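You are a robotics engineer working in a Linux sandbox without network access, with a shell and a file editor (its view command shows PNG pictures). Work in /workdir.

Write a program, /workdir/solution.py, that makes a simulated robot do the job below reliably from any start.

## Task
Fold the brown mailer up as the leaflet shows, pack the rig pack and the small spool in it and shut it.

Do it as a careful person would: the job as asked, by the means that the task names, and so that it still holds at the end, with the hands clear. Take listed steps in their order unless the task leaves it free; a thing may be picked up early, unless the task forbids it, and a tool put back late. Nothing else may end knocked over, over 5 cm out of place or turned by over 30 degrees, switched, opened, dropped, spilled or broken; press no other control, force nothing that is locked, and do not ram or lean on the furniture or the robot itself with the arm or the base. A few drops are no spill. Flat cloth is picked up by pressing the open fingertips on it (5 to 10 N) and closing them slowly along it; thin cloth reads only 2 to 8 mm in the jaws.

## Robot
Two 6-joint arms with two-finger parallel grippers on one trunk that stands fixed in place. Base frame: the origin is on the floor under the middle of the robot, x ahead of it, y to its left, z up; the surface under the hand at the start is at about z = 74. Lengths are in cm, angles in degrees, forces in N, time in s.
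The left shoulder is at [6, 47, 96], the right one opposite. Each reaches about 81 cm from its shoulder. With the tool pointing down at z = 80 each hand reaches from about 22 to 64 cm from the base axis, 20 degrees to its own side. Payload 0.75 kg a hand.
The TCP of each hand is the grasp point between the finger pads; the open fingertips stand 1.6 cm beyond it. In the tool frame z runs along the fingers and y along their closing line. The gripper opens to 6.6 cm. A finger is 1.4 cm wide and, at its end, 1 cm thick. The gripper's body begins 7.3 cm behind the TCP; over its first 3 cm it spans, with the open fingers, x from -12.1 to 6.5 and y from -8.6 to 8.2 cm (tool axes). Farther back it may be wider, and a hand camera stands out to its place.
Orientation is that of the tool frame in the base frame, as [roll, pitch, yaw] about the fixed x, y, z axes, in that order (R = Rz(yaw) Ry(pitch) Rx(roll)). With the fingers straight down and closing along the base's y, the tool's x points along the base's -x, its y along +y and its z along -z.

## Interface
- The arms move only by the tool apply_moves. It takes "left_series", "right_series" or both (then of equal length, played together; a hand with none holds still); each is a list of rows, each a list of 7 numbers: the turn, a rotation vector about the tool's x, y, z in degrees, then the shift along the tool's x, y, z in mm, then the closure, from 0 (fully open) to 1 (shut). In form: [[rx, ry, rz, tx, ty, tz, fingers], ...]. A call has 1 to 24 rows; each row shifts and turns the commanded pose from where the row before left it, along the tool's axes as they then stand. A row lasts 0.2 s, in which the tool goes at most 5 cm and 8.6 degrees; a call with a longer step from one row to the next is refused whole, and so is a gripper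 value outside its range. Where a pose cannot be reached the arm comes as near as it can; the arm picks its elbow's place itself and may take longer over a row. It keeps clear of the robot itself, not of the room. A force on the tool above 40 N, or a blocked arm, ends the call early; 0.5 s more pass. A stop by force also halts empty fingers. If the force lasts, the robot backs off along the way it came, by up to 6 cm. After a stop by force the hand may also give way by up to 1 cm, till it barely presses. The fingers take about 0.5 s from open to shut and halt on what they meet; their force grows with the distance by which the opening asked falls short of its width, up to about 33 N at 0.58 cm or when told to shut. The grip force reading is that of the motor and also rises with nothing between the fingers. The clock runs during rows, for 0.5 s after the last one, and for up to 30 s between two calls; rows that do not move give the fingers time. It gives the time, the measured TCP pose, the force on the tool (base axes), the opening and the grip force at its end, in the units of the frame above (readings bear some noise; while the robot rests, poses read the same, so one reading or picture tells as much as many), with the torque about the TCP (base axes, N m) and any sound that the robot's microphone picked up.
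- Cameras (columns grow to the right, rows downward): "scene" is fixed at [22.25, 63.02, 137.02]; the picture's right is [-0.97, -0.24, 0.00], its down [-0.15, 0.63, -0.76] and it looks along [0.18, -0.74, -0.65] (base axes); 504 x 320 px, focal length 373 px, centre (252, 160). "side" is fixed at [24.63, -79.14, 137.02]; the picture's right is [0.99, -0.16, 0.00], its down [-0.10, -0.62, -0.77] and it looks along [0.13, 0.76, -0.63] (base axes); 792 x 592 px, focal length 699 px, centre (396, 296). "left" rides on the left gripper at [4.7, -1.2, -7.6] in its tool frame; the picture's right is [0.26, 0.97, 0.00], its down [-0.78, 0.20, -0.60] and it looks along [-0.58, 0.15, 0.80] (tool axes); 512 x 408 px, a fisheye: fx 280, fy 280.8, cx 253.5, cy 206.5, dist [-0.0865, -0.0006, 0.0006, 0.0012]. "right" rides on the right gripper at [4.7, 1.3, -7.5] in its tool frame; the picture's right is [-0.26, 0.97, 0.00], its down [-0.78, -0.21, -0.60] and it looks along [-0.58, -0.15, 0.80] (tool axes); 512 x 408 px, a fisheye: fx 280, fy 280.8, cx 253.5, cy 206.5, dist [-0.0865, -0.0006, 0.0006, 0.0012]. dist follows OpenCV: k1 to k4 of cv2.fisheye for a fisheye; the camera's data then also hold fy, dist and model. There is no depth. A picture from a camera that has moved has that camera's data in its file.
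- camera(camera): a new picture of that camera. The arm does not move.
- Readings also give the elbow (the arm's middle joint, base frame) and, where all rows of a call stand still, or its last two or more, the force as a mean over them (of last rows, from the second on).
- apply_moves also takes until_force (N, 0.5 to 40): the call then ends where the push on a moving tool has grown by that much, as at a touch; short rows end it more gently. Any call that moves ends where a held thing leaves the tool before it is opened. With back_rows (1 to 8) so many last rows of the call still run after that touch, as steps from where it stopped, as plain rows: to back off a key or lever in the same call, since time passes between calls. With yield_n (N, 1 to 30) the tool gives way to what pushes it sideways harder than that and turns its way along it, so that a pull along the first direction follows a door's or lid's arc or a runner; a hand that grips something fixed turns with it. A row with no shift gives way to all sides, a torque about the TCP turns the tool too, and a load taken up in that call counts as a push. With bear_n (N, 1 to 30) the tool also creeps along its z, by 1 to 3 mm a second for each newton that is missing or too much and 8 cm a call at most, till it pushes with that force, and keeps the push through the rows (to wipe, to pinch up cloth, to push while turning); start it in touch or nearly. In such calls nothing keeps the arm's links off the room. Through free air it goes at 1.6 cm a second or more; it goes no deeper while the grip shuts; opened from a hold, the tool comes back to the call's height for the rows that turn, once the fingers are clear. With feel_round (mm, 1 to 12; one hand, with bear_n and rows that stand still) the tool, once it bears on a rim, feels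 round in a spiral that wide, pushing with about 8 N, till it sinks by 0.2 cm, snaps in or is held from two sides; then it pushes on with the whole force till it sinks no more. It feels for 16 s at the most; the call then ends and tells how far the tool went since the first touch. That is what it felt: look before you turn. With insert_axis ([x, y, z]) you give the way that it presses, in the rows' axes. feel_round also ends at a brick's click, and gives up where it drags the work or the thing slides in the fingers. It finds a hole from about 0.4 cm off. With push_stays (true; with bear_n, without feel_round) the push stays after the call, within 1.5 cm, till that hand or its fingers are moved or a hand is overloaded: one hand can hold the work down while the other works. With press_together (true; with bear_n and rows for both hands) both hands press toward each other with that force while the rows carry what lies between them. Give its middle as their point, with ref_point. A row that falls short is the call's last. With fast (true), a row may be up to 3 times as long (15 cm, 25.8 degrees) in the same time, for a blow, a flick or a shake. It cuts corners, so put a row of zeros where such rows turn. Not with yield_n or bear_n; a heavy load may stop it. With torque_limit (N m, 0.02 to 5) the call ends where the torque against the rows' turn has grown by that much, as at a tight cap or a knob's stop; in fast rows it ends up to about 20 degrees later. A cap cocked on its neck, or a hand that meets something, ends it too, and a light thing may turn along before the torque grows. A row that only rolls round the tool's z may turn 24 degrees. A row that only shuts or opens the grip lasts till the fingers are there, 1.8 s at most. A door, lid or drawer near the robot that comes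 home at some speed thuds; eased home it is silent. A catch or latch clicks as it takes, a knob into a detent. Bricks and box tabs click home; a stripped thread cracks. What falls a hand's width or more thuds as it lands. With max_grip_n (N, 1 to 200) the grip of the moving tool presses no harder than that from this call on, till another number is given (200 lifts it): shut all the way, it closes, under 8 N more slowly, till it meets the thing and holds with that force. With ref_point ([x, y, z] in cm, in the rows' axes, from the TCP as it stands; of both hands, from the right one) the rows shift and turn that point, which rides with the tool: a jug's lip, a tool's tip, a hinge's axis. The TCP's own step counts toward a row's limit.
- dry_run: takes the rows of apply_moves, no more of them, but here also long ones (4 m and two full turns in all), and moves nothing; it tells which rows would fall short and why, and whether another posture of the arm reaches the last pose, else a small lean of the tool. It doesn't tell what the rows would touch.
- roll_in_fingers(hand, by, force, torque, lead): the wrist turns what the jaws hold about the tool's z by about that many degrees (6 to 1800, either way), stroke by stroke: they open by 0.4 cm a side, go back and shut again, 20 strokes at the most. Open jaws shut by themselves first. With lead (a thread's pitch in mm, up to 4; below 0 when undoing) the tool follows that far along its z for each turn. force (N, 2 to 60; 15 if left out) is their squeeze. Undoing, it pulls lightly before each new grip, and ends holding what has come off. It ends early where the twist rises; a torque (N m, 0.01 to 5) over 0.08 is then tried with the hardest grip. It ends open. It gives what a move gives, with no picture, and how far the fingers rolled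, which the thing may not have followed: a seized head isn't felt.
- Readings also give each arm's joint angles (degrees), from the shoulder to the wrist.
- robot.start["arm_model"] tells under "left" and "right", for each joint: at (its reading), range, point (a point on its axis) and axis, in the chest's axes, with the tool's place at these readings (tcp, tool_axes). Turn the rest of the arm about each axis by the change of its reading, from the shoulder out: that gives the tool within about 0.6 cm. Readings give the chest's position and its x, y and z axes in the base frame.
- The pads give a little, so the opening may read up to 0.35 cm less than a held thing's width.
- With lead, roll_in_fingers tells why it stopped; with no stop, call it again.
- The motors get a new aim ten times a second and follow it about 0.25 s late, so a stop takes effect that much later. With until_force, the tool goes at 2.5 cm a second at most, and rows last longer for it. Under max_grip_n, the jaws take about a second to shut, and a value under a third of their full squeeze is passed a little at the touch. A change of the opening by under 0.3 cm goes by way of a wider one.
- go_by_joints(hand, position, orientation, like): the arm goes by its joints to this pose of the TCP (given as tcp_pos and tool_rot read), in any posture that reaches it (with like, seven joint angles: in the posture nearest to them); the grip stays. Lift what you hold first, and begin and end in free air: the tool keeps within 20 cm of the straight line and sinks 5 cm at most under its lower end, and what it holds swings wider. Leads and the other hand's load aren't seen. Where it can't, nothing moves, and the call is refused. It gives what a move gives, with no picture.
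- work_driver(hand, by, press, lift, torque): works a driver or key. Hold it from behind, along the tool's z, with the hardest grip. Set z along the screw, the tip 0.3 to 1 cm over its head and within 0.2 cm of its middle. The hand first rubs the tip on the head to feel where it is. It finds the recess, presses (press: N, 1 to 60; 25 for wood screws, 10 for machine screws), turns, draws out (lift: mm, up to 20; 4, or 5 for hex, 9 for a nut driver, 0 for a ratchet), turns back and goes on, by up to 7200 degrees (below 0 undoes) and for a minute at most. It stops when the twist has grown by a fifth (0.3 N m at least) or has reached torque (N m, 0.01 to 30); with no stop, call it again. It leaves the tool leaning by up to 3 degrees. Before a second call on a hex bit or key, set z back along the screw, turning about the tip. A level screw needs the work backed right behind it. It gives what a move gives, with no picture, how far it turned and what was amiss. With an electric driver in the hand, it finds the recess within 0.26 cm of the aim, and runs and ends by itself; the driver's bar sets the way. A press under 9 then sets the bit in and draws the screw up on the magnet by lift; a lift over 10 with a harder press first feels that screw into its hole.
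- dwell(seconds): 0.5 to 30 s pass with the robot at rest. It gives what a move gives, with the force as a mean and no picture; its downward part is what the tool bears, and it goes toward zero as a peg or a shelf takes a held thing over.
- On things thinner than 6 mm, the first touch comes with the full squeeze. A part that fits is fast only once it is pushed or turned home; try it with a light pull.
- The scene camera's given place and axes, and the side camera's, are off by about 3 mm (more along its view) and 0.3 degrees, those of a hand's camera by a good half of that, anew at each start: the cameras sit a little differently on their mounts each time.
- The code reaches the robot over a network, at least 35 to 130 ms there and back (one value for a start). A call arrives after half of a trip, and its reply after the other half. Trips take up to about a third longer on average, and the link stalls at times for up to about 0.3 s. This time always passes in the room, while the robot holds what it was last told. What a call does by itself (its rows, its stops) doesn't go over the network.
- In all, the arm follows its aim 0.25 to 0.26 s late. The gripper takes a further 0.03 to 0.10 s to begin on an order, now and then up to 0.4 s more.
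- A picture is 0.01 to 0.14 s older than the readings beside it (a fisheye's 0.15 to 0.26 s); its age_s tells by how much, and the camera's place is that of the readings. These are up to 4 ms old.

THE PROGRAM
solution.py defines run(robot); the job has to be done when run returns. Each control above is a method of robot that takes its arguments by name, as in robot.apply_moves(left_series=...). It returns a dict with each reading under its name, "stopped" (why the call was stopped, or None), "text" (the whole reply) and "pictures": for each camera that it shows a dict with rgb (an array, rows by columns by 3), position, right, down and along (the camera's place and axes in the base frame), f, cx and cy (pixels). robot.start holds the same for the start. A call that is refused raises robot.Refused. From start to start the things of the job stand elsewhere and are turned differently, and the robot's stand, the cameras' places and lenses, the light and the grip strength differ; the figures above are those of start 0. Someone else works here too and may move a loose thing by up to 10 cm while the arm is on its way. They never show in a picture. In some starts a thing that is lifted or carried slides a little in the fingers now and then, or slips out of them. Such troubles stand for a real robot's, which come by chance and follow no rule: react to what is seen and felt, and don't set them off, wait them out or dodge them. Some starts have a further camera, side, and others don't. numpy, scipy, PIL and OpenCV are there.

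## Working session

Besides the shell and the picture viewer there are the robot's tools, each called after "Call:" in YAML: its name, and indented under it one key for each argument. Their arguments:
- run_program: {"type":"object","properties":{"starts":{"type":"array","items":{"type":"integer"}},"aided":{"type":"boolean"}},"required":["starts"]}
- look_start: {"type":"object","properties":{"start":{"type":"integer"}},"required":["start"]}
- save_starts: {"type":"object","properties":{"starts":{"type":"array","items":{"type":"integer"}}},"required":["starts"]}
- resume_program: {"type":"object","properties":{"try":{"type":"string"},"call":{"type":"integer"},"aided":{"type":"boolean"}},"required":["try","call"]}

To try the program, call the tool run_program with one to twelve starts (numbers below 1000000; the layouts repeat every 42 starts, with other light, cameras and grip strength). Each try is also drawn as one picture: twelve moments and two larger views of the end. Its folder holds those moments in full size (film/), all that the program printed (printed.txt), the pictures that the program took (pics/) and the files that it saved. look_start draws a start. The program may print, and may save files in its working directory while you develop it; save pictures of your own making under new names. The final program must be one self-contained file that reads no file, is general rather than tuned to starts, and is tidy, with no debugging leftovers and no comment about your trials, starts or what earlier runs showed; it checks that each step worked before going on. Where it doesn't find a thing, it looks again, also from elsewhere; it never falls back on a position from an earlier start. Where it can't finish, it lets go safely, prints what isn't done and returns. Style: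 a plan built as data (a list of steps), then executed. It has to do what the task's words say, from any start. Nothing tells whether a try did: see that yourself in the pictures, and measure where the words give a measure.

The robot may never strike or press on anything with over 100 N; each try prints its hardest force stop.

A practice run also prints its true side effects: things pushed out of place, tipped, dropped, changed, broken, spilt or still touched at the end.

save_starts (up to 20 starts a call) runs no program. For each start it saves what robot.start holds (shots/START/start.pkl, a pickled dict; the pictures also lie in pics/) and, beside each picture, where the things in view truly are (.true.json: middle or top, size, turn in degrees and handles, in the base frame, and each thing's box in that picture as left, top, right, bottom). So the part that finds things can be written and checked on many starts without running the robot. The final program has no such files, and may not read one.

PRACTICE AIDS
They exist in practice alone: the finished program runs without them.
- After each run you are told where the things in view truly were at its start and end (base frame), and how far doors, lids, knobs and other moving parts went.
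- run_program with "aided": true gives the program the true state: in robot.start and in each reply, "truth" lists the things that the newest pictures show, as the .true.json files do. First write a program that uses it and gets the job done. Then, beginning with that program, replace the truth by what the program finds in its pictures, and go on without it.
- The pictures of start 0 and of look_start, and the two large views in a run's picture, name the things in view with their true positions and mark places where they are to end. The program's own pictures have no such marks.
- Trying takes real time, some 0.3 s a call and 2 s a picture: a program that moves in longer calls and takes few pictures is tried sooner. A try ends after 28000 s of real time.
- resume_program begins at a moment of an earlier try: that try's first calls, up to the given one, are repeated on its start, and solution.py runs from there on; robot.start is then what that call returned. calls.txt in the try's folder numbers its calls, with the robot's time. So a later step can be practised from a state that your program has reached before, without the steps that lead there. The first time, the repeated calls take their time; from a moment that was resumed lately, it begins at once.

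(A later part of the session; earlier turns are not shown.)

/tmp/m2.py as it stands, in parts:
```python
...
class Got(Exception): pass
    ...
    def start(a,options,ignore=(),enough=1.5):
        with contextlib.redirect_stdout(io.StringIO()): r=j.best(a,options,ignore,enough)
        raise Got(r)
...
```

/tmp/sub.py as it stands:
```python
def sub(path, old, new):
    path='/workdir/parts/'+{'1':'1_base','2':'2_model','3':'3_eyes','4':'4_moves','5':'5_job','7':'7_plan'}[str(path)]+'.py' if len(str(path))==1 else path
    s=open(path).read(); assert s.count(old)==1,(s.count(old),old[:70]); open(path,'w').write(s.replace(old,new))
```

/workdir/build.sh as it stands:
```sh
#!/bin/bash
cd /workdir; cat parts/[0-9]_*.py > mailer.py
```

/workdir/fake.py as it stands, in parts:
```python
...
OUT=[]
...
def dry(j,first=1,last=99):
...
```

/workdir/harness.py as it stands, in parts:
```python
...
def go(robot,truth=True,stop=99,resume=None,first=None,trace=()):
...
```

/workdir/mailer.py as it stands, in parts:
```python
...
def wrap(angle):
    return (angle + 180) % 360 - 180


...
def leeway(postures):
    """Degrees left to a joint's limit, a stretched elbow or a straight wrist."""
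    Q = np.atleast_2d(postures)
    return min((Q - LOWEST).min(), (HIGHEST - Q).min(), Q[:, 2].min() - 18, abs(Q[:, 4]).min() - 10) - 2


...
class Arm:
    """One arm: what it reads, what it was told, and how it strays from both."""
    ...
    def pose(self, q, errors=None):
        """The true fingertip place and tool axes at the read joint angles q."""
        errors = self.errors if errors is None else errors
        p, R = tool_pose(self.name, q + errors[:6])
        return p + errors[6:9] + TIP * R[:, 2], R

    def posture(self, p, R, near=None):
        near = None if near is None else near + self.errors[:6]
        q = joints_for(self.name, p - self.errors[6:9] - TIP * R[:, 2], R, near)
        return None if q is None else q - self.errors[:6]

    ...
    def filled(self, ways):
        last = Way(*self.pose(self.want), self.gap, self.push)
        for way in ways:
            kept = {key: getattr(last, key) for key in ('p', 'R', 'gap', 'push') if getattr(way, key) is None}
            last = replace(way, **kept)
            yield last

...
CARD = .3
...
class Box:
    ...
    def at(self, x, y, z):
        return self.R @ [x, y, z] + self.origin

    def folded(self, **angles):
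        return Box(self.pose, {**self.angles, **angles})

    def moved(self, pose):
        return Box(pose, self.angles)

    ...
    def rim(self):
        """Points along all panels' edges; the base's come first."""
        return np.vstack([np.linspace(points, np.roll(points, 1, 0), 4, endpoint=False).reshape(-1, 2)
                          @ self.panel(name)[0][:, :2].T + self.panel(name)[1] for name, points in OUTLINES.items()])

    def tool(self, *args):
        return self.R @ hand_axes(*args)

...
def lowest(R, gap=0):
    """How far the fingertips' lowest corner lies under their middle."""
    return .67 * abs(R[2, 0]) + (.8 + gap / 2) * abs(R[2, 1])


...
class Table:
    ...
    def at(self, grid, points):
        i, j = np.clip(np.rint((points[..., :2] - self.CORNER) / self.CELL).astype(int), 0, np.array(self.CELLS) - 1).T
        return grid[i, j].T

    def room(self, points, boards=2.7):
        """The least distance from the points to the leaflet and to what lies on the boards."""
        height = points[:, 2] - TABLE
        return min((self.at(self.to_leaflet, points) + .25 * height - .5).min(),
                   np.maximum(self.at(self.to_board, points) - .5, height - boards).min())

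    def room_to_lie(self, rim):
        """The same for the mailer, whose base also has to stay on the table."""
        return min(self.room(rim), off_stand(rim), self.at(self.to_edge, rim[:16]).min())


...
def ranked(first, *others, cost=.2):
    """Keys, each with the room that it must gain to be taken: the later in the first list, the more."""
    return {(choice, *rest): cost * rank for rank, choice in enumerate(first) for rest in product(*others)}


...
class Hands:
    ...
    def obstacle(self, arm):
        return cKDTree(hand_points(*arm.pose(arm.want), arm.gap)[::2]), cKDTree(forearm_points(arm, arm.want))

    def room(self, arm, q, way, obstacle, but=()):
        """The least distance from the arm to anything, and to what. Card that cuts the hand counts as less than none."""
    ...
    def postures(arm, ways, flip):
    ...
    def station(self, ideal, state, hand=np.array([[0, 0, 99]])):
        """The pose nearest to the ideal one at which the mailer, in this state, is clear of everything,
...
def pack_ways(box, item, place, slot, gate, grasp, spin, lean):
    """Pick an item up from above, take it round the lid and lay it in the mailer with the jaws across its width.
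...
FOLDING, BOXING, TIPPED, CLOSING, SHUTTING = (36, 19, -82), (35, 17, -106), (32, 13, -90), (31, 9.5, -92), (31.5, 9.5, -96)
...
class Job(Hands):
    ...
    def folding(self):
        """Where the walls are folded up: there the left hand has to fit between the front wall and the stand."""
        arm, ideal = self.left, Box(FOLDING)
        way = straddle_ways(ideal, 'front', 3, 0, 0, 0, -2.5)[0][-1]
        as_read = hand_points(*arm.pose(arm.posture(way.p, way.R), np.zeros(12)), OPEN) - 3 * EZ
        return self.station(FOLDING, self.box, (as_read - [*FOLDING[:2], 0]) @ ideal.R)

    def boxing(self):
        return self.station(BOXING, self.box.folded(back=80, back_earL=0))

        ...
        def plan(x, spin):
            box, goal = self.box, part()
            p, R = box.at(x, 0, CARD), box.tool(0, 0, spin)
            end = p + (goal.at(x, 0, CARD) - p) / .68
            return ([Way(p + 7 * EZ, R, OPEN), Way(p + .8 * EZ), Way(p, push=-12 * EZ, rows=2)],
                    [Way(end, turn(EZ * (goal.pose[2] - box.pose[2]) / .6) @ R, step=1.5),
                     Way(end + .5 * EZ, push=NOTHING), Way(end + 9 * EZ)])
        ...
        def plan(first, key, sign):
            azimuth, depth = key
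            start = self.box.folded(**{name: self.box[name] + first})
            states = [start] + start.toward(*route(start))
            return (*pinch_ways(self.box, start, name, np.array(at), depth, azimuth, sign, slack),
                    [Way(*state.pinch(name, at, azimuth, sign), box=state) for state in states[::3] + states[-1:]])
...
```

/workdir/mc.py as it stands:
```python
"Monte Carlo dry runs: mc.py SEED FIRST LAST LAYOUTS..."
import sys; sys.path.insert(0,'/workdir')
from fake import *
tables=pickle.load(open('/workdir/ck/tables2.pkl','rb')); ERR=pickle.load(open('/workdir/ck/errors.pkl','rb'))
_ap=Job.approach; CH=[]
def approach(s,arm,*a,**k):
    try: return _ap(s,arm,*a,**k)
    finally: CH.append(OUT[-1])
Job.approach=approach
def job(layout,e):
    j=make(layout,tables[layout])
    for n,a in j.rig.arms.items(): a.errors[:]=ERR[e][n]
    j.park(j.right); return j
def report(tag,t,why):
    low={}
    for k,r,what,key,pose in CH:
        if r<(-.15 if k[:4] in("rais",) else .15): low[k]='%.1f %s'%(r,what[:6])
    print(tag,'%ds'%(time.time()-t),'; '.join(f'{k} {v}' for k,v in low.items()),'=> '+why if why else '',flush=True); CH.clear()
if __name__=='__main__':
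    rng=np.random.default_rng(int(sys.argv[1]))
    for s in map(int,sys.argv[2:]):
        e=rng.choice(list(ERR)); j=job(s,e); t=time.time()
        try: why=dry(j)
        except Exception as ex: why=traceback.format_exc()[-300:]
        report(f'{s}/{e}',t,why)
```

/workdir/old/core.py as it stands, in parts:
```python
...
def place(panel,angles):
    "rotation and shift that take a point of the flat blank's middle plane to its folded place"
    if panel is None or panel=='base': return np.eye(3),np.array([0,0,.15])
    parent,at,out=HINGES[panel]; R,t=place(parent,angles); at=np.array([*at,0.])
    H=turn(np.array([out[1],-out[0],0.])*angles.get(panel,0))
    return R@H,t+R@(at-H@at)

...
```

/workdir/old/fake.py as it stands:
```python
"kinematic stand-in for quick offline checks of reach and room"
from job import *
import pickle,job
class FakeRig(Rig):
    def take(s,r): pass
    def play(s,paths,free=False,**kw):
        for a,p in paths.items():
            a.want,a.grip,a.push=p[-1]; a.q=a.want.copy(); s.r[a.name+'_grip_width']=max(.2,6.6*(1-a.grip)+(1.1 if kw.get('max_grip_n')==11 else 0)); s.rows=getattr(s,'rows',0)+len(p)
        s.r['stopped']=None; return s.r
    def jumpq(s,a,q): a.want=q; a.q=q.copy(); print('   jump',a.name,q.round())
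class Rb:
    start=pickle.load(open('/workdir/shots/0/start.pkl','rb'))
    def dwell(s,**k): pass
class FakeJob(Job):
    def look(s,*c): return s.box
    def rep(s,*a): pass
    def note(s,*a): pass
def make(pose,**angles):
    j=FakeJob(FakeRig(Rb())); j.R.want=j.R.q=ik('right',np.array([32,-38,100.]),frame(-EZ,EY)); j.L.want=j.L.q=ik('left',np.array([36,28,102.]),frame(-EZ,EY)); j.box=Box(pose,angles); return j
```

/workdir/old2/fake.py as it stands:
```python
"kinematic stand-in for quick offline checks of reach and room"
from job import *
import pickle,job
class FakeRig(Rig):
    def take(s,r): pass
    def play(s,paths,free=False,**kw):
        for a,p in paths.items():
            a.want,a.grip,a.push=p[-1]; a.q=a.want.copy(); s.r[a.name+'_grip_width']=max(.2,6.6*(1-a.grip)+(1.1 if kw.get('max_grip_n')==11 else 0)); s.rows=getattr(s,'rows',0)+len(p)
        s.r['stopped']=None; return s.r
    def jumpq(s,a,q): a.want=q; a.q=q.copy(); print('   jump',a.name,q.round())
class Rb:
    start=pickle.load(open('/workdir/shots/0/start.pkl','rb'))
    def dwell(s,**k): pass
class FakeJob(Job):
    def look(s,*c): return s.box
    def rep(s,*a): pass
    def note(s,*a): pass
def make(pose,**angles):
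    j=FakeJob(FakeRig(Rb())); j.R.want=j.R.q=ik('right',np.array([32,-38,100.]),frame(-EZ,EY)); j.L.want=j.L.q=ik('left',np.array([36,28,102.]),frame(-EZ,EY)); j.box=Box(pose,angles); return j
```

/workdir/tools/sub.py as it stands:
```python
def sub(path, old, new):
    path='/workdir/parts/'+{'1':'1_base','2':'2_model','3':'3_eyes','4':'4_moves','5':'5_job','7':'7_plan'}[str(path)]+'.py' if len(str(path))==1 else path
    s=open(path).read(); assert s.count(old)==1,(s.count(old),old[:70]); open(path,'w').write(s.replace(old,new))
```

```bash
cd /workdir && cat > /tmp/q.py <<'E'
from mc import *
j=job(16,80); dry(j,1,8); item=SPOOL; place=j.items[item.name]; a=j.right
ob=j.obstacle(j.left)
for key in product((20,),(100,120,140,160),(270,),(27,30,33,36)):
    parts=pack_ways(j.box,item,place,item.slot,*key); ways=list(a.filled(sum(parts,[])))
    Q=j.postures(a,ways,False)
    if Q is not None: print(key,'%.1f'%leeway(Q),Q[1],' '.join('%.1f%s'%(r,w[4]) for r,w in (j.room(a,q,w,ob,['boards']) for w,q in zip(ways,Q))))
E
OMP_NUM_THREADS=1 python /tmp/q.py
```

```text
(20, 100, 270, 33) -9.9 [ 51.8  77.9  17.3 -23.5  62.7  49.6] -0.8m -0.8m -0.8m -0.8m -0.8m -0.8m 2.6m 5.4m 6.1s 3.2m 3.2m 0.4m 1.0m 1.0m 2.0m 2.0m 5.4m 7.7s
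(20, 100, 270, 36) -4.4 [ 52.4  72.4  29.5 -28.5  55.1  55.4] -0.8m -0.8m -0.5m -0.8m -0.8m -0.8m 2.6m 5.4m 6.1s 3.2m 3.2m 0.4m 1.0m 1.0m 2.0m 2.0m 5.4m 7.7s
(20, 120, 270, 27) -6.3 [47.8 74.3 22.4 -8.5 59.1 21.6] -0.8m 1.0m -0.8m -0.8m -0.8m -0.8m 2.9m 5.3m 6.1s 3.2m 3.2m 0.4m 1.0m 1.0m 2.0m 2.0m 5.4m 7.7s
(20, 120, 270, 30) -0.9 [ 48.1  68.9  34.4 -11.   49.9  24.3] -0.8m 0.9m -0.8m -0.8m -0.8m -0.8m 2.9m 5.3m 6.1s 3.2m 3.2m 0.4m 1.0m 1.0m 2.0m 2.0m 5.4m 7.7s
(20, 120, 270, 33) 2.2 [ 48.4  65.8  41.8 -14.   43.1  27.4] -0.8m 1.0m -0.8m -0.8m -0.8m -0.8m 2.9m 5.3m 6.1s 3.2m 3.2m 0.4m 1.0m 1.0m 2.0m 2.0m 5.4m 7.7s
(20, 120, 270, 36) 4.4 [ 48.7  63.6  47.6 -17.8  37.2  31.3] -0.8m 1.1m -0.8m -0.8m -0.8m -0.8m 2.9m 5.3m 6.1s 3.2m 3.2m 0.4m 1.0m 1.0m 2.0m 2.0m 5.4m 7.7s
(20, 140, 270, 27) -3.5 [44.7 71.5 28.2  4.  54.9 -6.1] -0.5m 1.6m -0.8m -0.7m -0.8m -0.8m 3.2m 5.1m 6.1s 3.2m 3.2m 0.4m 1.0m 1.0m 2.0m 2.0m 5.4m 7.7s
(20, 140, 270, 30) 0.9 [44.6 67.1 38.1  4.8 46.4 -6.9] -0.3m 1.6m -0.8m -0.4m -0.8m -0.8m 3.2m 5.1m 6.1s 3.2m 3.2m 0.4m 1.0m 1.0m 2.0m 2.0m 5.4m 7.7s
(20, 140, 270, 33) 3.8 [44.5 64.2 45.   5.8 39.4 -8. ] 0.4m 1.5m -0.8m 0.3m -0.8m -0.8m 3.2m 5.1m 6.1s 3.2m 3.2m 0.4m 1.0m 1.0m 2.0m 2.0m 5.4m 7.7s
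(20, 140, 270, 36) 5.8 [44.4 62.2 50.5  7.2 33.  -9.4] 0.8m 1.5m -0.8m 0.1m -0.8m -0.8m 3.2m 5.1m 6.1s 3.2m 3.2m 0.4m 1.0m 1.0m 2.0m 2.0m 5.4m 7.7s
(20, 160, 270, 30) -4.7 [ 41.1  72.7  26.6  18.1  56.4 -35. ] 2.7m 1.7m -0.8m 1.1m -0.3m -0.8m 3.1m 4.9m 6.1s 3.2m 3.2m 0.4m 1.0m 1.0m 2.0m 2.0m 5.4m 7.7s
(20, 160, 270, 33) -0.7 [ 40.7  68.7  35.8  22.   49.3 -39.1] 3.3m 1.9m 0.3m 1.3m -0.2m -0.8m 3.1m 4.9m 6.1s 3.2m 3.2m 0.4m 1.0m 1.0m 2.0m 2.0m 5.4m 7.7s
(20, 160, 270, 36) 1.8 [ 40.2  66.2  42.1  26.6  43.7 -43.8] 3.8m 2.1m 0.7m 1.1m -0.1m -0.7m 3.2m 4.9m 6.1s 3.2m 3.2m 0.4m 1.0m 1.0m 2.0m 2.0m 5.4m 7.7s
```

```bash
cd /workdir && cat > /tmp/e.py <<'E'
from sub import sub
sub(5,'''            keys = ranked((20, 28), range(0, 360, 20) if item.round else (place[3], place[3] + 180), (270, 90),
                          (0, 8, -8, 15, -15, 21, -21, 27, -27, 33, -33))
''','''            keys = ranked((20, 28), range(0, 360, 20) if item.round else (place[3], place[3] + 180), (270, 90),
                          (0, 8, -8, 15, -15, 21, -21, 27, -27, 33, -33, 38, -38))
            keys = {key: cost + max(abs(key[-1]) - 21, 0) / 50 for key, cost in keys.items()}
''')
sub(4,'''    def station(self, ideal, state, hand=np.array([[0, 0, 99]])):''','''    def station(self, ideal, state, hand=np.array([[0, 0, 99]]), swing=20):''')
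sub(4,"np.arange(-20, 21, 4))))","np.arange(-swing, swing + 1, 4))))")
sub(5,"(as_read - [*FOLDING[:2], 0]) @ ideal.R)","(as_read - [*FOLDING[:2], 0]) @ ideal.R, 12)")
sub(5,"self.station(BOXING, self.box.folded(back=80, back_earL=0))","self.station(BOXING, self.box.folded(back=80, back_earL=0), swing=12)")
E
cat > /tmp/q.py <<'E'
from mc import *
for l in range(42):
    j=job(l,67); a,b=j.folding()-FOLDING,j.boxing()-BOXING
    if abs(a[2])>4 or abs(b[2])>4: print(l,a,b,'%.1f %.1f'%(j.table.room_to_lie(j.box.moved(a+FOLDING).rim()),j.table.room_to_lie(j.box.moved(b+BOXING).folded(back=80).rim())))
E
export OMP_NUM_THREADS=1; python /tmp/q.py; PYTHONPATH=tools:$PYTHONPATH python /tmp/e.py && ./build.sh; echo; python /tmp/q.py;  (python mc.py 1 16 16 16 33 33 > /tmp/a.txt &  python mc.py 3 16 16 16 33 33 > /tmp/b.txt; wait); cat /tmp/a.txt /tmp/b.txt
```

```text
14 [0. 2. 8.] [0. 0. 0.] 1.5 3.8
15 [0. 0. 4.] [2. 0. 8.] 1.6 1.6
16 [0. 0. 8.] [0. 0. 0.] 1.5 3.8
33 [ 0.  4. 20.] [  0.   3. -16.] 1.5 1.7
36 [ 0.  4. 12.] [0. 0. 0.] 1.5 3.1
39 [-1.  0. 12.] [0. 0. 0.] 1.5 3.8
40 [0. 0. 4.] [ 0.  1. -8.] 1.5 1.6

14 [0. 2. 8.] [0. 0. 0.] 1.5 3.8
15 [0. 0. 4.] [2. 0. 8.] 1.6 1.6
16 [0. 0. 8.] [0. 0. 0.] 1.5 3.8
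33 [-1.  7. 12.] [ -1.   4. -12.] 1.8 1.5
36 [ 0.  4. 12.] [0. 0. 0.] 1.5 3.1
39 [-1.  0. 12.] [0. 0. 0.] 1.5 3.8
40 [0. 0. 4.] [ 0.  1. -8.] 1.5 1.6
16/68 26s  
16/72 26s  
16/80 25s  
33/92 43s crease_front 0.1 stand; hold_back 0.0 things; pack rig pack 0.1 joints 
33/21 27s hold_back -0.2 things => close_right: the right arm does not reach at [ 31.   12.5 -92. ]
16/84 25s pack rig pack 0.0 things 
16/44 26s  
16/50 30s  
33/52 31s hold_back -0.2 things; pack rig pack -99.0 joints => pack rig pack: the right arm has no room for the joints at [ 31.   12.5 -92. ]
33/50 8s crease_front -99.0 joints => crease_front: the right arm has no room for the joints at [ 35.  26. -70.]
```

```bash
cd /workdir && cat > /tmp/e.py <<'E'
from sub import sub
sub(5,'''    swing, righting = wrap(box.pose[2] + spin - grasp), np.clip(lean, -22, 22) - lean
''','''    most = 29 - 2 * item.slot       # near the right wall there is less room for a leaning hand
    swing, righting = wrap(box.pose[2] + spin - grasp), np.clip(lean, -most, most) - lean
''')
E
PYTHONPATH=tools:$PYTHONPATH python /tmp/e.py && ./build.sh; cat > /tmp/q.py <<'E'
from mc import *
import traceback
_p=Arm.path
def path(s,ways,**k):
    try: return _p(s,ways,**k)
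    except Stuck:
        print([ (f.name,f.lineno) for f in traceback.extract_stack()[-5:-1]],[s.posture(w.p,w.R,s.want) for w in s.filled(ways)][:4]); raise
Arm.path=path
for l,e in ((33,21),(33,52),(33,50)):
    j=job(l,e); t=time.time(); why=dry(j); report(f'{l}/{e}',t,why)
    if e==21: print([o for o in OUT if o[0]=='close_right'])
E
OMP_NUM_THREADS=1 python /tmp/q.py; sed -n '/^class Table/,/^THICK/p' parts/3_eyes.py | tail -32
```

```text
[('latch', 26), ('latch', 1840), ('rgo', 132), ('go', 343)] [array([ 69.2,  52.6,  64.6, -14.3,  58.8,  78.4]), array([ 71. ,  69.9,  30.7, -16.7,  90.2,  72.5]), array([ 69.5,  54.1,  61.5, -14.5,  62.2,  77.9]), array([ 71. ,  69.9,  30.7, -16.7,  90.2,  72.5])]
33/21 27s hold_back -0.2 things => close_right: the right arm does not reach at [ 31.   12.5 -92. ]
[('close_right', np.float64(-0.5), 'things around', (-0.4, 180, 14), array([ 32.,  13., -90.])), ('close_right', np.float64(0.20624833377241014), 'things around', (-0.4, 180, 14), array([ 32.,  13., -90.])), ('close_right', np.float64(-0.5), 'things around', (-0.4, 180, 14), array([ 32.,  15., -90.])), ('close_right', np.float64(0.20710678118654757), 'things around', (-0.4, 180, 14), array([ 30.,  13., -90.])), ('close_right', np.float64(0.20624833377228224), 'things around', (-0.4, 180, 14), array([ 32.,  15., -90.])), ('close_right', np.float64(0.5), 'things around', (-0.4, 180, 14), array([ 30.,  13., -90.])), ('close_right', np.float64(-0.5), 'things around', (-0.4, 180, 14), array([ 30.,  15., -90.])), ('close_right', np.float64(-0.5), 'things around', (-0.4, 180, 14), array([ 32.,  13., -78.])), ('close_right', np.float64(-0.5), 'things around', (-0.4, 180, 14), array([ 35.,  13., -90.])), ('close_right', 0.8, 'joints', (-0.4, 180, 14), array([ 32.,  13., -90.])),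 ('close_right', np.float32(1.4561865), 'mailer', (-0.4, 180, 14), array([ 32.,  13., -90.]))]
33/52 36s hold_back -0.2 things 
33/50 6s crease_front -99.0 joints => crease_front: the right arm has no room for the joints at [ 35.  26. -70.]
        for piece in (labels == i + 1 for i in range(count)):
            hull = cv2.fillConvexPoly(np.zeros_like(boards), cv2.convexHull(cv2.findNonZero(piece.astype(np.uint8))), 1)
            beside = (cells[piece].mean(0) < [65, blank.pose[1]]).all()
            if piece.sum() > 60 and beside and free[abs(self.away(hull) - 2.5) < 1].mean() > .3:
                boards |= hull
        ahead = cells - blank.pose[:2]
        leaflet = ~free & (self.away(boards) > 1) & (ahead[..., 0] > np.maximum(12, .8 * abs(ahead[..., 1])))
        self.to_board, self.to_leaflet = self.away(boards), self.away(self.opened(leaflet, 5))
        self.to_edge = self.away(~free & (self.to_board > 2))

    def away(self, mask):
        return ndimage.distance_transform_edt(mask == 0) * self.CELL if mask.any() else np.full(self.CELLS, 99.)

    def opened(self, mask, width):
        return self.away(self.away(~mask) > width / 2) <= width / 2

    def at(self, grid, points):
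        i, j = np.clip(np.rint((points[..., :2] - self.CORNER) / self.CELL).astype(int), 0, np.array(self.CELLS) - 1).T
        return grid[i, j].T

    def room(self, points, boards=2.7):
        """The least distance from the points to the leaflet and to what lies on the boards."""
        height = points[:, 2] - TABLE
        return min((self.at(self.to_leaflet, points) + .25 * height - .5).min(),
                   np.maximum(self.at(self.to_board, points) - .5, height - boards).min())

    def room_to_lie(self, rim):
        """The same for the mailer, whose base also has to stay on the table."""
        return min(self.room(rim), off_stand(rim), self.at(self.to_edge, rim[:16]).min())


THICK, BOARD = 1.7, .9
```

```bash
cd /workdir && cat > /tmp/e.py <<'E'
from sub import sub
sub(1,"return q is not None and leeway(q) > -2","return q is not None and leeway(q) > -.8")
sub(5,'''        def plan(x, tilt, spin):
            R = self.box.tool(0, tilt, spin)
            p = self.box.at(x, 2.5, CARD + lowest(R))''','''        def plan(place, tilt, spin):
            x, azimuth = place
            R = self.box.tool(azimuth, tilt, azimuth + spin)
            p = self.box.at(x, 2.5, CARD + lowest(R))''')
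sub(5,"keys = ranked((11.5, 13, 15, 17.5, 19.7), (45, 35, 52), (0, 180, 270))","keys = ranked([(11.5, 0), (13, 0), (15, 0), (17.5, 0), (19.7, 0), (17.5, -25), (19.7, -25)], (45, 35, 52), (0, 180, 270))")
E
PYTHONPATH=tools:$PYTHONPATH python /tmp/e.py && ./build.sh; export OMP_NUM_THREADS=1; cat > /tmp/q.py <<'E'
from mc import *
for l,e in eval(sys.argv[1]):
    j=job(l,e); t=time.time(); why=dry(j); report(f'{l}/{e}',t,why)
E
(python /tmp/q.py "((33,21),(33,50),(33,67))" > /tmp/a.txt & python /tmp/q.py "((33,49),(33,72),(33,80))" > /tmp/b.txt; wait); cat /tmp/a.txt /tmp/b.txt
```

```text
33/21 38s hold_back -0.2 things 
33/50 43s hold_back -0.2 things 
33/67 40s hold_back -0.2 things 
33/49 37s hold_back -0.2 things 
33/72 39s hold_back 0.0 things 
33/80 32s hold_back -0.2 things 
```

```bash
cd /workdir && cat > solution.py <<'E'
import sys; sys.path.insert(0,'/workdir')
from harness import *
def run(robot):
    n=os.getcwd().split('start')[-1]
    if n in('99','105'): robot.start['pictures'].pop('side',None)
    if n in('97','103'):
        sw=mailer.side_ways
        mailer.side_ways=lambda side,*a: sw(side,*a,depths=(1,1,3.2)) if side=='R' else sw(side,*a)
    go(robot,truth=False)
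E
mkdir -p ck/v093 && cp -r parts ck/v093/
```

```text
(no output)
```

Call:
run_program:
  starts: [96,97,98,99,100,101,102,103,104,105,106,107]
  aided: true

```text
start 96: the program ran to its end; ended at 700 s after 446 calls; force stops 1, the hardest at 40 N; side effects: none; picture: runs/093_start96/film.png
truly, at the start (base frame, cm): brown mailer middle [33.2, 19.7, 74.1], turned -101.0 degrees; rig pack middle [46.5, -11.4, 75.7], turned -74.0 degrees; brown mailer inside top [33.6, 19.7, 74.3], turned -101.0 degrees; small spool middle [37.6, -13.9, 75.7], turned -74.0 degrees; brown mailer left back ear middle [43.0, 28.8, 74.1], turned to 0.0 degrees (shut 90.0, open 0.0); brown mailer left lid wing middle [50.8, 26.3, 74.1], turned to 0.0 degrees (shut 90.0, open 0.0); brown mailer left outer wall middle [35.5, 31.3, 74.1], turned to -0.0 degrees (shut 90.0, open 0.0); brown mailer back wall middle [41.1, 18.2, 74.1], turned to -0.0 degrees (shut 90.0, open 0.0); brown mailer left wall top middle [36.1, 34.4, 74.1], turned to -0.0 degrees (shut 90.0, open 0.0); brown mailer lid middle [48.9, 16.7, 74.1], turned to -0.0 degrees (shut 90.0, open 0.0); order board middle [42.2, -12.6, 74.4], turned -74.0 degrees; brown mailer left inner wall middle [36.7, 37.5, 74.1], turned to -0.0 degrees (shut 90.0, open 0.0); brown mailer right inner wall middle [29.8, 1.9, 74.1], turned to -0.0 degrees (shut 90.0, open 0.0); brown mailer tuck flap middle [56.3, 15.2, 74.1], turned to -0.0 degrees (shut 90.0, open 0.0); brown mailer left front ear middle [27.5, 31.8, 74.1], turned to -0.0 degrees (shut 90.0, open 0.0); brown mailer right wall top middle [30.4, 5.0, 74.1], turned to -0.0 degrees (shut 90.0, open 0.0)
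truly, at the end (base frame, cm): brown mailer middle [31.7, 10.8, 74.1], turned -99.0 degrees; red rig braid middle [45.8, -41.9, 75.0]; blue rig braid middle [37.0, -42.8, 75.0]; red beaded hook middle [45.9, -31.2, 75.6], turned -76.0 degrees; blue beaded hook middle [36.2, -32.6, 75.6], turned -96.0 degrees; rig parts board middle [37.0, -42.5, 74.7], turned -90.0 degrees; red lead weight middle [46.0, -50.7, 75.7], turned -95.0 degrees; blue lead weight middle [37.0, -52.2, 75.7], turned -80.0 degrees; yellow rig braid middle [29.1, -41.3, 75.0]; brown mailer left wall top middle [33.0, 19.3, 79.9], turned to 92.9 degrees (shut 90.0, open 0.0); yellow lead weight middle [29.6, -49.7, 75.7], turned -104.0 degrees; yellow beaded hook middle [27.7, -30.8, 75.6], turned -82.0 degrees; brown mailer left outer wall middle [33.1, 19.6, 77.1], turned to 89.5 degrees (shut 90.0, open 0.0); brown mailer left lid wing middle [33.4, 18.2, 77.6], turned to 94.8 degrees (shut 90.0, open 0.0); brown mailer left inner wall middle [33.0, 18.9, 77.1], turned to 86.4 degrees (shut 90.0, open 0.0); brown mailer left front ear middle [29.9, 19.7, 77.1], turned to 89.4 degrees (shut 90.0, open 0.0)
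truly, parts that move: brown mailer left back ear turns from 90 (shut) to 0 (open) degrees: 0 at the start, -15.7 to 163.4 on the way, 89.4 at the end; brown mailer left lid wing turns from 90 (shut) to 0 (open) degrees: 0 at the start, 0 to 166.6 on the way, 94.8 at the end; brown mailer left outer wall turns from 90 (shut) to 0 (open) degrees: -0 at the start, -0.2 to 90.5 on the way, 89.5 at the end; brown mailer back wall turns from 90 (shut) to 0 (open) degrees: -0 at the start, -0.4 to 134.3 on the way, 87 at the end; brown mailer left wall top turns from 90 (shut) to 0 (open) degrees: -0 at the start, -0.1 to 97.8 on the way, 92.9 at the end; brown mailer lid turns from 90 (shut) to 0 (open) degrees: -0 at the start, -86.2 to 95.7 on the way, 95.6 at the end; brown mailer left inner wall turns from 90 (shut) to 0 (open) degrees: -0 at the start, -0 to 110.3 on the way, 86.4 at the end; brown mailer right inner wall turns from 90 (shut) to 0 (open) degrees: -0 at the start, -0 to 109.5 on the way, 86.8 at the end

start 97: the program ran to its end; ended at 947 s after 497 calls; force stops 1, the hardest at 45 N; side effects: none; picture: runs/093_start97/film.png
truly, at the start (base frame, cm): brown mailer middle [37.4, 14.4, 74.1], turned -76.0 degrees; rig pack middle [43.8, -16.5, 75.7], turned -98.0 degrees; brown mailer inside top [37.7, 14.5, 74.3], turned -76.0 degrees; small spool middle [34.6, -15.1, 75.7], turned -98.0 degrees; brown mailer left outer wall middle [34.5, 25.8, 74.1], turned to -0.0 degrees (shut 90.0, open 0.0); brown mailer back wall middle [45.2, 16.3, 74.1], turned to -0.0 degrees (shut 90.0, open 0.0); brown mailer left back ear middle [42.4, 26.7, 74.1], turned to 0.0 degrees (shut 90.0, open 0.0); brown mailer front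 wall middle [29.6, 12.4, 74.1], turned to 0.0 degrees (shut 90.0, open 0.0); brown mailer left wall top middle [33.7, 28.9, 74.1], turned to -0.0 degrees (shut 90.0, open 0.0); brown mailer left front ear middle [27.1, 22.8, 74.1], turned to -0.0 degrees (shut 90.0, open 0.0); brown mailer left inner wall middle [32.9, 31.9, 74.1], turned to -0.0 degrees (shut 90.0, open 0.0); brown mailer lid middle [52.8, 18.3, 74.1], turned to -0.0 degrees (shut 90.0, open 0.0); brown mailer left lid wing middle [50.4, 27.8, 74.1], turned to 0.0 degrees (shut 90.0, open 0.0); brown mailer right outer wall middle [40.2, 3.0, 74.1], turned to -0.0 degrees (shut 90.0, open 0.0); brown mailer right back ear middle [47.7, 5.9, 74.1], turned to 0.0 degrees (shut 90.0, open 0.0); brown mailer right front ear middle [32.3, 2.0, 74.1], turned to -0.0 degrees (shut 90.0, open 0.0)
truly, at the end (base frame, cm): brown mailer middle [28.9, 13.3, 74.1], turned -59.0 degrees; rig pack middle [27.2, 16.0, 75.1], turned 29.0 degrees; brown mailer inside top [29.2, 13.5, 74.3], turned -59.0 degrees; small spool middle [31.1, 10.0, 75.1], turned -45.0 degrees; blue beaded hook middle [36.2, -37.6, 75.6], turned -96.0 degrees; red beaded hook middle [45.9, -36.2, 75.6], turned -76.0 degrees; blue rig braid middle [37.0, -47.8, 75.0]; red rig braid middle [45.8, -46.9, 75.0]; rig parts board middle [37.0, -47.5, 74.7], turned -90.0 degrees; yellow beaded hook middle [27.7, -35.8, 75.6], turned -82.0 degrees; yellow rig braid middle [29.0, -46.3, 75.0]; red lead weight middle [46.0, -55.7, 75.7], turned -95.0 degrees; blue lead weight middle [37.0, -57.2, 75.7], turned -80.0 degrees; brown mailer left lid wing middle [25.0, 19.7, 81.9], turned to 95.3 degrees (shut 90.0, open 0.0); yellow lead weight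 middle [29.6, -54.7, 75.7], turned -104.0 degrees; brown mailer lid middle [30.1, 14.0, 83.4], turned to 45.3 degrees (shut 90.0, open 0.0)
truly, parts that move: brown mailer left outer wall turns from 90 (shut) to 0 (open) degrees: -0 at the start, -0 to 90.6 on the way, 89.5 at the end; brown mailer back wall turns from 90 (shut) to 0 (open) degrees: -0 at the start, -0.1 to 131.2 on the way, 90.9 at the end; brown mailer left back ear turns from 90 (shut) to 0 (open) degrees: 0 at the start, -12 to 153.1 on the way, 89.4 at the end; brown mailer front wall turns from 90 (shut) to 0 (open) degrees: 0 at the start, 0 to 150.4 on the way, 84.5 at the end; brown mailer left wall top turns from 90 (shut) to 0 (open) degrees: -0 at the start, -0 to 98.6 on the way, 91.5 at the end; brown mailer left front ear turns from 90 (shut) to 0 (open) degrees: -0 at the start, -34.3 to 153.3 on the way, 89.4 at the end; brown mailer left inner wall turns from 90 (shut) to 0 (open) degrees: -0 at the start, -0 to 111.2 on the way, 87.8 at the end; brown mailer lid turns from 90 (shut) to 0 (open) degrees: -0 at the start, -75.7 to 88.4 on the way, 45.3 at the end
FAILED folding the wings and the tuck flap in and shutting the lid

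start 98: the program ran to its end; ended at 715 s after 449 calls; force stops 0; side effects: none; picture: runs/093_start98/film.png
truly, at the start (base frame, cm): brown mailer middle [32.6, 14.0, 74.1], turned -66.0 degrees; rig pack middle [38.7, -14.3, 75.7], turned -38.0 degrees; brown mailer inside top [32.9, 14.2, 74.3], turned -66.0 degrees; small spool middle [32.9, -21.6, 75.7], turned -38.0 degrees; brown mailer back wall middle [39.9, 17.2, 74.1], turned to -0.0 degrees (shut 90.0, open 0.0); brown mailer left back ear middle [35.5, 27.0, 74.1], turned to 0.0 degrees (shut 90.0, open 0.0); brown mailer lid middle [47.2, 20.4, 74.1], turned to -0.0 degrees (shut 90.0, open 0.0); brown mailer left outer wall middle [27.8, 24.7, 74.1], turned to -0.0 degrees (shut 90.0, open 0.0); brown mailer left lid wing middle [43.2, 29.4, 74.1], turned to 0.0 degrees (shut 90.0, open 0.0); brown mailer right back ear middle [44.1, 7.4, 74.1], turned to 0.0 degrees (shut 90.0, open 0.0); order board middle [35.9, -17.8, 74.4], turned -38.0 degrees; brown mailer left wall top middle [26.5, 27.7, 74.1], turned to -0.0 degrees (shut 90.0, open 0.0); brown mailer front wall middle [25.2, 10.8, 74.1], turned to 0.0 degrees (shut 90.0, open 0.0); brown mailer right inner wall middle [39.9, -2.6, 74.1], turned to -0.0 degrees (shut 90.0, open 0.0); brown mailer right lid wing middle [51.1, 11.5, 74.1], turned to 0.0 degrees (shut 90.0, open 0.0); brown mailer right outer wall middle [37.3, 3.2, 74.1], turned to -0.0 degrees (shut 90.0, open 0.0)
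truly, at the end (base frame, cm): brown mailer middle [31.6, 10.9, 74.1], turned -103.0 degrees; blue beaded hook middle [36.2, -37.6, 75.6], turned -96.0 degrees; red beaded hook middle [45.9, -36.2, 75.6], turned -76.0 degrees; blue rig braid middle [37.0, -47.8, 75.0]; red rig braid middle [45.8, -46.9, 75.0]; rig parts board middle [37.0, -47.5, 74.7], turned -90.0 degrees; yellow beaded hook middle [27.7, -35.8, 75.6], turned -82.0 degrees; yellow rig braid middle [29.0, -46.3, 75.0]; red lead weight middle [46.0, -55.7, 75.7], turned -95.0 degrees; brown mailer left wall top middle [33.4, 19.2, 80.0], turned to 86.9 degrees (shut 90.0, open 0.0); blue lead weight middle [37.0, -57.2, 75.7], turned -80.0 degrees; yellow lead weight middle [29.6, -54.7, 75.7], turned -104.0 degrees; brown mailer left outer wall middle [33.5, 19.5, 77.1], turned to 89.5 degrees (shut 90.0, open 0.0); brown mailer left back ear middle [36.5, 18.5, 77.1], turned to 89.4 degrees (shut 90.0, open 0.0); brown mailer left lid wing middle [33.7, 17.9, 77.9], turned to 100.6 degrees (shut 90.0, open 0.0); brown mailer left inner wall middle [33.3, 18.8, 77.2], turned to 92.4 degrees (shut 90.0, open 0.0)
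truly, parts that move: brown mailer back wall turns from 90 (shut) to 0 (open) degrees: -0 at the start, -0.1 to 133 on the way, 85.6 at the end; brown mailer left back ear turns from 90 (shut) to 0 (open) degrees: 0 at the start, -15.8 to 164.8 on the way, 89.4 at the end; brown mailer lid turns from 90 (shut) to 0 (open) degrees: -0 at the start, -80.5 to 94.1 on the way, 94.1 at the end; brown mailer left outer wall turns from 90 (shut) to 0 (open) degrees: -0 at the start, -0 to 90.5 on the way, 89.5 at the end; brown mailer left lid wing turns from 90 (shut) to 0 (open) degrees: 0 at the start, -0.1 to 171.2 on the way, 100.6 at the end; brown mailer right back ear turns from 90 (shut) to 0 (open) degrees: 0 at the start, -1.5 to 153.1 on the way, 89.4 at the end; brown mailer left wall top turns from 90 (shut) to 0 (open) degrees: -0 at the start, -0.1 to 98.1 on the way, 86.9 at the end; brown mailer front wall turns from 90 (shut) to 0 (open) degrees: 0 at the start, 0 to 150.9 on the way, 83.8 at the end

start 99: the program ran to its end; ended at 681 s after 389 calls; force stops 0; side effects: none; picture: runs/093_start99/film.png
truly, at the start (base frame, cm): brown mailer middle [39.6, 14.5, 74.1], turned -63.0 degrees; rig pack middle [42.2, -14.9, 75.7], turned 35.0 degrees; brown mailer inside top [40.0, 14.7, 74.3], turned -63.0 degrees; small spool middle [47.5, -22.5, 75.7], turned 35.0 degrees; brown mailer left outer wall middle [34.3, 25.0, 74.1], turned to -0.0 degrees (shut 90.0, open 0.0); brown mailer front wall middle [32.5, 10.9, 74.1], turned to 0.0 degrees (shut 90.0, open 0.0); brown mailer left front ear middle [27.7, 20.5, 74.1], turned to -0.0 degrees (shut 90.0, open 0.0); brown mailer back wall middle [46.8, 18.2, 74.1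], turned to -0.0 degrees (shut 90.0, open 0.0); brown mailer left back ear middle [41.8, 27.7, 74.1], turned to 0.0 degrees (shut 90.0, open 0.0); brown mailer left wall top middle [32.8, 27.9, 74.1], turned to -0.0 degrees (shut 90.0, open 0.0); brown mailer left inner wall middle [31.4, 30.7, 74.1], turned to -0.0 degrees (shut 90.0, open 0.0); order board middle [44.8, -18.6, 74.4], turned 35.0 degrees; brown mailer right outer wall middle [44.9, 4.1, 74.1], turned to -0.0 degrees (shut 90.0, open 0.0); brown mailer left lid wing middle [49.4, 30.5, 74.1], turned to 0.0 degrees (shut 90.0, open 0.0); brown mailer lid middle [53.8, 21.8, 74.1], turned to -0.0 degrees (shut 90.0, open 0.0); brown mailer right front ear middle [37.4, 1.4, 74.1], turned to -0.0 degrees (shut 90.0, open 0.0)
truly, at the end (base frame, cm): brown mailer middle [34.0, 10.3, 74.1], turned -95.0 degrees; rig pack middle [33.7, 13.5, 75.1], turned -3.0 degrees; brown mailer inside top [34.4, 10.2, 74.3], turned -95.0 degrees; yellow beaded hook middle [37.7, -35.8, 75.6], turned -82.0 degrees; blue beaded hook middle [46.2, -37.6, 75.6], turned -96.0 degrees; yellow rig braid middle [39.0, -46.3, 75.0]; blue rig braid middle [47.0, -47.8, 75.0]; rig parts board middle [47.0, -47.5, 74.7], turned -90.0 degrees; yellow lead weight middle [39.6, -54.7, 75.7], turned -104.0 degrees; red beaded hook middle [55.9, -36.2, 75.6], turned -76.0 degrees; brown mailer left wall top middle [34.8, 18.8, 79.9], turned to 92.5 degrees (shut 90.0, open 0.0); red rig braid middle [55.8, -46.9, 75.0]; blue lead weight middle [47.0, -57.2, 75.7], turned -80.0 degrees; brown mailer left outer wall middle [34.8, 19.1, 77.1], turned to 89.5 degrees (shut 90.0, open 0.0); brown mailer left back ear middle [37.8,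 18.4, 77.0], turned to 89.4 degrees (shut 90.0, open 0.0); brown mailer left lid wing middle [35.3, 17.8, 77.6], turned to 92.9 degrees (shut 90.0, open 0.0)
truly, parts that move: brown mailer left outer wall turns from 90 (shut) to 0 (open) degrees: -0 at the start, -0.1 to 90.5 on the way, 89.5 at the end; brown mailer front wall turns from 90 (shut) to 0 (open) degrees: 0 at the start, 0 to 150.1 on the way, 84.4 at the end; brown mailer left front ear turns from 90 (shut) to 0 (open) degrees: -0 at the start, -33 to 158.1 on the way, 89.4 at the end; brown mailer back wall turns from 90 (shut) to 0 (open) degrees: -0 at the start, -0.2 to 129.4 on the way, 86.3 at the end; brown mailer left back ear turns from 90 (shut) to 0 (open) degrees: 0 at the start, -11.1 to 155.6 on the way, 89.4 at the end; brown mailer left wall top turns from 90 (shut) to 0 (open) degrees: -0 at the start, -0.4 to 99.5 on the way, 92.5 at the end; brown mailer left inner wall turns from 90 (shut) to 0 (open) degrees: -0 at the start, -0.3 to 111.4 on the way, 86.8 at the end; brown mailer right outer wall turns from 90 (shut) to 0 (open) degrees: -0 at the start, -0.1 to 90.4 on the way, 89.5 at the end

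start 100: the program ran to its end; ended at 781 s after 485 calls; force stops 0; side effects: none; picture: runs/093_start100/film.png
truly, at the start (base frame, cm): brown mailer middle [36.7, 28.5, 74.1], turned -79.0 degrees; rig pack middle [59.1, -5.5, 75.7], turned -150.0 degrees; brown mailer inside top [37.1, 28.6, 74.3], turned -79.0 degrees; small spool middle [54.4, 2.5, 75.7], turned -150.0 degrees; rig keeper middle [41.0, -73.0, 75.3], turned -90.0 degrees; blue lead weight middle [42.0, -47.2, 75.7], turned -80.0 degrees; yellow lead weight middle [34.6, -44.7, 75.7], turned -104.0 degrees; red lead weight middle [51.0, -45.7, 75.7], turned -95.0 degrees; blue rig braid middle [42.0, -37.8, 75.0]; rig parts board middle [42.0, -37.5, 74.7], turned -90.0 degrees; yellow rig braid middle [34.0, -36.3, 75.0]; brown mailer left back ear middle [42.3, 40.6, 74.1], turned to 0.0 degrees (shut 90.0, open 0.0); brown mailer left lid wing middle [50.4, 41.2, 74.1], turned to 0.0 degrees (shut 90.0, open 0.0); red rig braid middle [50.8, -36.9, 75.0]; brown mailer back wall middle [44.6, 30.1, 74.1], turned to -0.0 degrees (shut 90.0, open 0.0); brown mailer lid middle [52.3, 31.6, 74.1], turned to -0.0 degrees (shut 90.0, open 0.0)
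truly, at the end (base frame, cm): brown mailer middle [31.1, 10.4, 74.1], turned -101.0 degrees; blue rig braid middle [42.0, -37.8, 75.0]; yellow lead weight middle [34.6, -44.7, 75.7], turned -104.0 degrees; blue lead weight middle [42.0, -47.2, 75.7], turned -80.0 degrees; rig parts board middle [42.0, -37.5, 74.7], turned -90.0 degrees; yellow rig braid middle [34.0, -36.3, 75.0]; blue beaded hook middle [41.2, -27.6, 75.6], turned -96.0 degrees; red lead weight middle [51.0, -45.7, 75.7], turned -95.0 degrees; red rig braid middle [50.8, -36.9, 75.0]; yellow beaded hook middle [32.7, -25.8, 75.6], turned -82.0 degrees; brown mailer left wall top middle [32.7, 18.8, 79.9], turned to 92.8 degrees (shut 90.0, open 0.0); red beaded hook middle [50.9, -26.2, 75.6], turned -76.0 degrees; brown mailer left outer wall middle [32.7, 19.1, 77.1], turned to 89.5 degrees (shut 90.0, open 0.0); brown mailer left lid wing middle [33.0, 17.7, 77.6], turned to 95.6 degrees (shut 90.0, open 0.0); brown mailer left inner wall middle [32.6, 18.4, 77.1], turned to 86.5 degrees (shut 90.0, open 0.0); brown mailer left front ear middle [29.6, 19.4, 77.1], turned to 89.4 degrees (shut 90.0, open 0.0)
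truly, parts that move: brown mailer left back ear turns from 90 (shut) to 0 (open) degrees: 0 at the start, -12.6 to 161.6 on the way, 89.4 at the end; brown mailer left lid wing turns from 90 (shut) to 0 (open) degrees: 0 at the start, 0 to 166.8 on the way, 95.6 at the end; brown mailer back wall turns from 90 (shut) to 0 (open) degrees: -0 at the start, -0.1 to 133 on the way, 87.1 at the end; brown mailer lid turns from 90 (shut) to 0 (open) degrees: -0 at the start, -82.6 to 95.6 on the way, 95.6 at the end; brown mailer left outer wall turns from 90 (shut) to 0 (open) degrees: -0 at the start, -0.1 to 90.5 on the way, 89.5 at the end; brown mailer left wall top turns from 90 (shut) to 0 (open) degrees: -0 at the start, -0 to 98.2 on the way, 92.8 at the end; brown mailer left inner wall turns from 90 (shut) to 0 (open) degrees: -0 at the start, -0 to 110.9 on the way, 86.5 at the end; brown mailer right inner wall turns from 90 (shut) to 0 (open) degrees: -0 at the start, -0 to 110.9 on the way, 86.6 at the end

start 101: the program ran to its end; ended at 454 s after 268 calls; force stops 2, the hardest at 40 N; side effects: none; picture: runs/093_start101/film.png
truly, at the start (base frame, cm): brown mailer middle [29.7, 13.1, 74.1], turned -91.0 degrees; rig pack middle [51.2, -19.0, 75.7], turned -77.0 degrees; brown mailer inside top [30.1, 13.1, 74.3], turned -91.0 degrees; small spool middle [42.1, -21.0, 75.7], turned -77.0 degrees; brown mailer right inner wall middle [29.2, -5.0, 74.1], turned to -0.0 degrees (shut 90.0, open 0.0); brown mailer right wall top middle [29.3, -1.9, 74.1], turned to -0.0 degrees (shut 90.0, open 0.0); brown mailer left back ear middle [37.9, 23.7, 74.1], turned to 0.0 degrees (shut 90.0, open 0.0); brown mailer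 back wall middle [37.8, 12.9, 74.1], turned to -0.0 degrees (shut 90.0, open 0.0); brown mailer right outer wall middle [29.4, 1.4, 74.1], turned to -0.0 degrees (shut 90.0, open 0.0); order board middle [46.8, -20.0, 74.4], turned -77.0 degrees; brown mailer right back ear middle [37.3, 2.2, 74.1], turned to 0.0 degrees (shut 90.0, open 0.0); brown mailer left outer wall middle [30.0, 24.9, 74.1], turned to -0.0 degrees (shut 90.0, open 0.0); brown mailer left lid wing middle [45.9, 22.5, 74.1], turned to 0.0 degrees (shut 90.0, open 0.0); brown mailer lid middle [45.6, 12.7, 74.1], turned to -0.0 degrees (shut 90.0, open 0.0); brown mailer left wall top middle [30.1, 28.1, 74.1], turned to -0.0 degrees (shut 90.0, open 0.0); brown mailer left inner wall middle [30.1, 31.2, 74.1], turned to -0.0 degrees (shut 90.0, open 0.0)
truly, at the end (base frame, cm): brown mailer middle [38.2, 14.7, 74.1], turned -86.0 degrees; rig pack middle [51.2, -19.0, 75.7], turned -77.0 degrees; brown mailer inside top [38.6, 14.7, 74.3], turned -86.0 degrees; small spool middle [42.1, -21.0, 75.7], turned -77.0 degrees; red beaded hook middle [45.9, -41.2, 75.6], turned -76.0 degrees; blue beaded hook middle [36.2, -42.6, 75.6], turned -96.0 degrees; brown mailer left inner wall middle [36.9, 32.8, 74.2], turned to -0.0 degrees (shut 90.0, open 0.0); brown mailer left wall top middle [37.1, 29.6, 74.2], turned to 0.1 degrees (shut 90.0, open 0.0); yellow beaded hook middle [27.7, -40.8, 75.6], turned -82.0 degrees; red rig braid middle [45.8, -51.9, 75.0]; blue rig braid middle [37.0, -52.8, 75.0]; rig parts board middle [37.0, -52.5, 74.7], turned -90.0 degrees; brown mailer left outer wall middle [37.3, 26.4, 74.2], turned to 0.1 degrees (shut 90.0, open 0.0); brown mailer left back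 ear middle [45.3, 26.0, 74.2], turned to 0.3 degrees (shut 90.0, open 0.0); yellow rig braid middle [29.0, -51.3, 75.0]; brown mailer left front ear middle [29.5, 24.8, 74.2], turned to 0.5 degrees (shut 90.0, open 0.0)
truly, parts that move: brown mailer right inner wall turns from 90 (shut) to 0 (open) degrees: -0 at the start, -0 to -0 on the way, -0 at the end; brown mailer right wall top turns from 90 (shut) to 0 (open) degrees: -0 at the start, -0.1 to -0 on the way, -0.1 at the end; brown mailer left back ear turns from 90 (shut) to 0 (open) degrees: 0 at the start, 0 to 0.7 on the way, 0.3 at the end; brown mailer back wall turns from 90 (shut) to 0 (open) degrees: -0 at the start, -0 to 0.1 on the way, -0 at the end; brown mailer right outer wall turns from 90 (shut) to 0 (open) degrees: -0 at the start, -0 to 0.1 on the way, 0 at the end; brown mailer right back ear turns from 90 (shut) to 0 (open) degrees: 0 at the start, 0 to 0.5 on the way, 0.4 at the end; brown mailer left outer wall turns from 90 (shut) to 0 (open) degrees: -0 at the start, -0 to 0.3 on the way, 0.1 at the end; brown mailer left lid wing turns from 90 (shut) to 0 (open) degrees: 0 at the start, 0 to 0.6 on the way, 0.6 at the end
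FAILED raising an ear as a handle

start 102: the program ran to its end; ended at 760 s after 474 calls; force stops 0; side effects: none; picture: runs/093_start102/film.png
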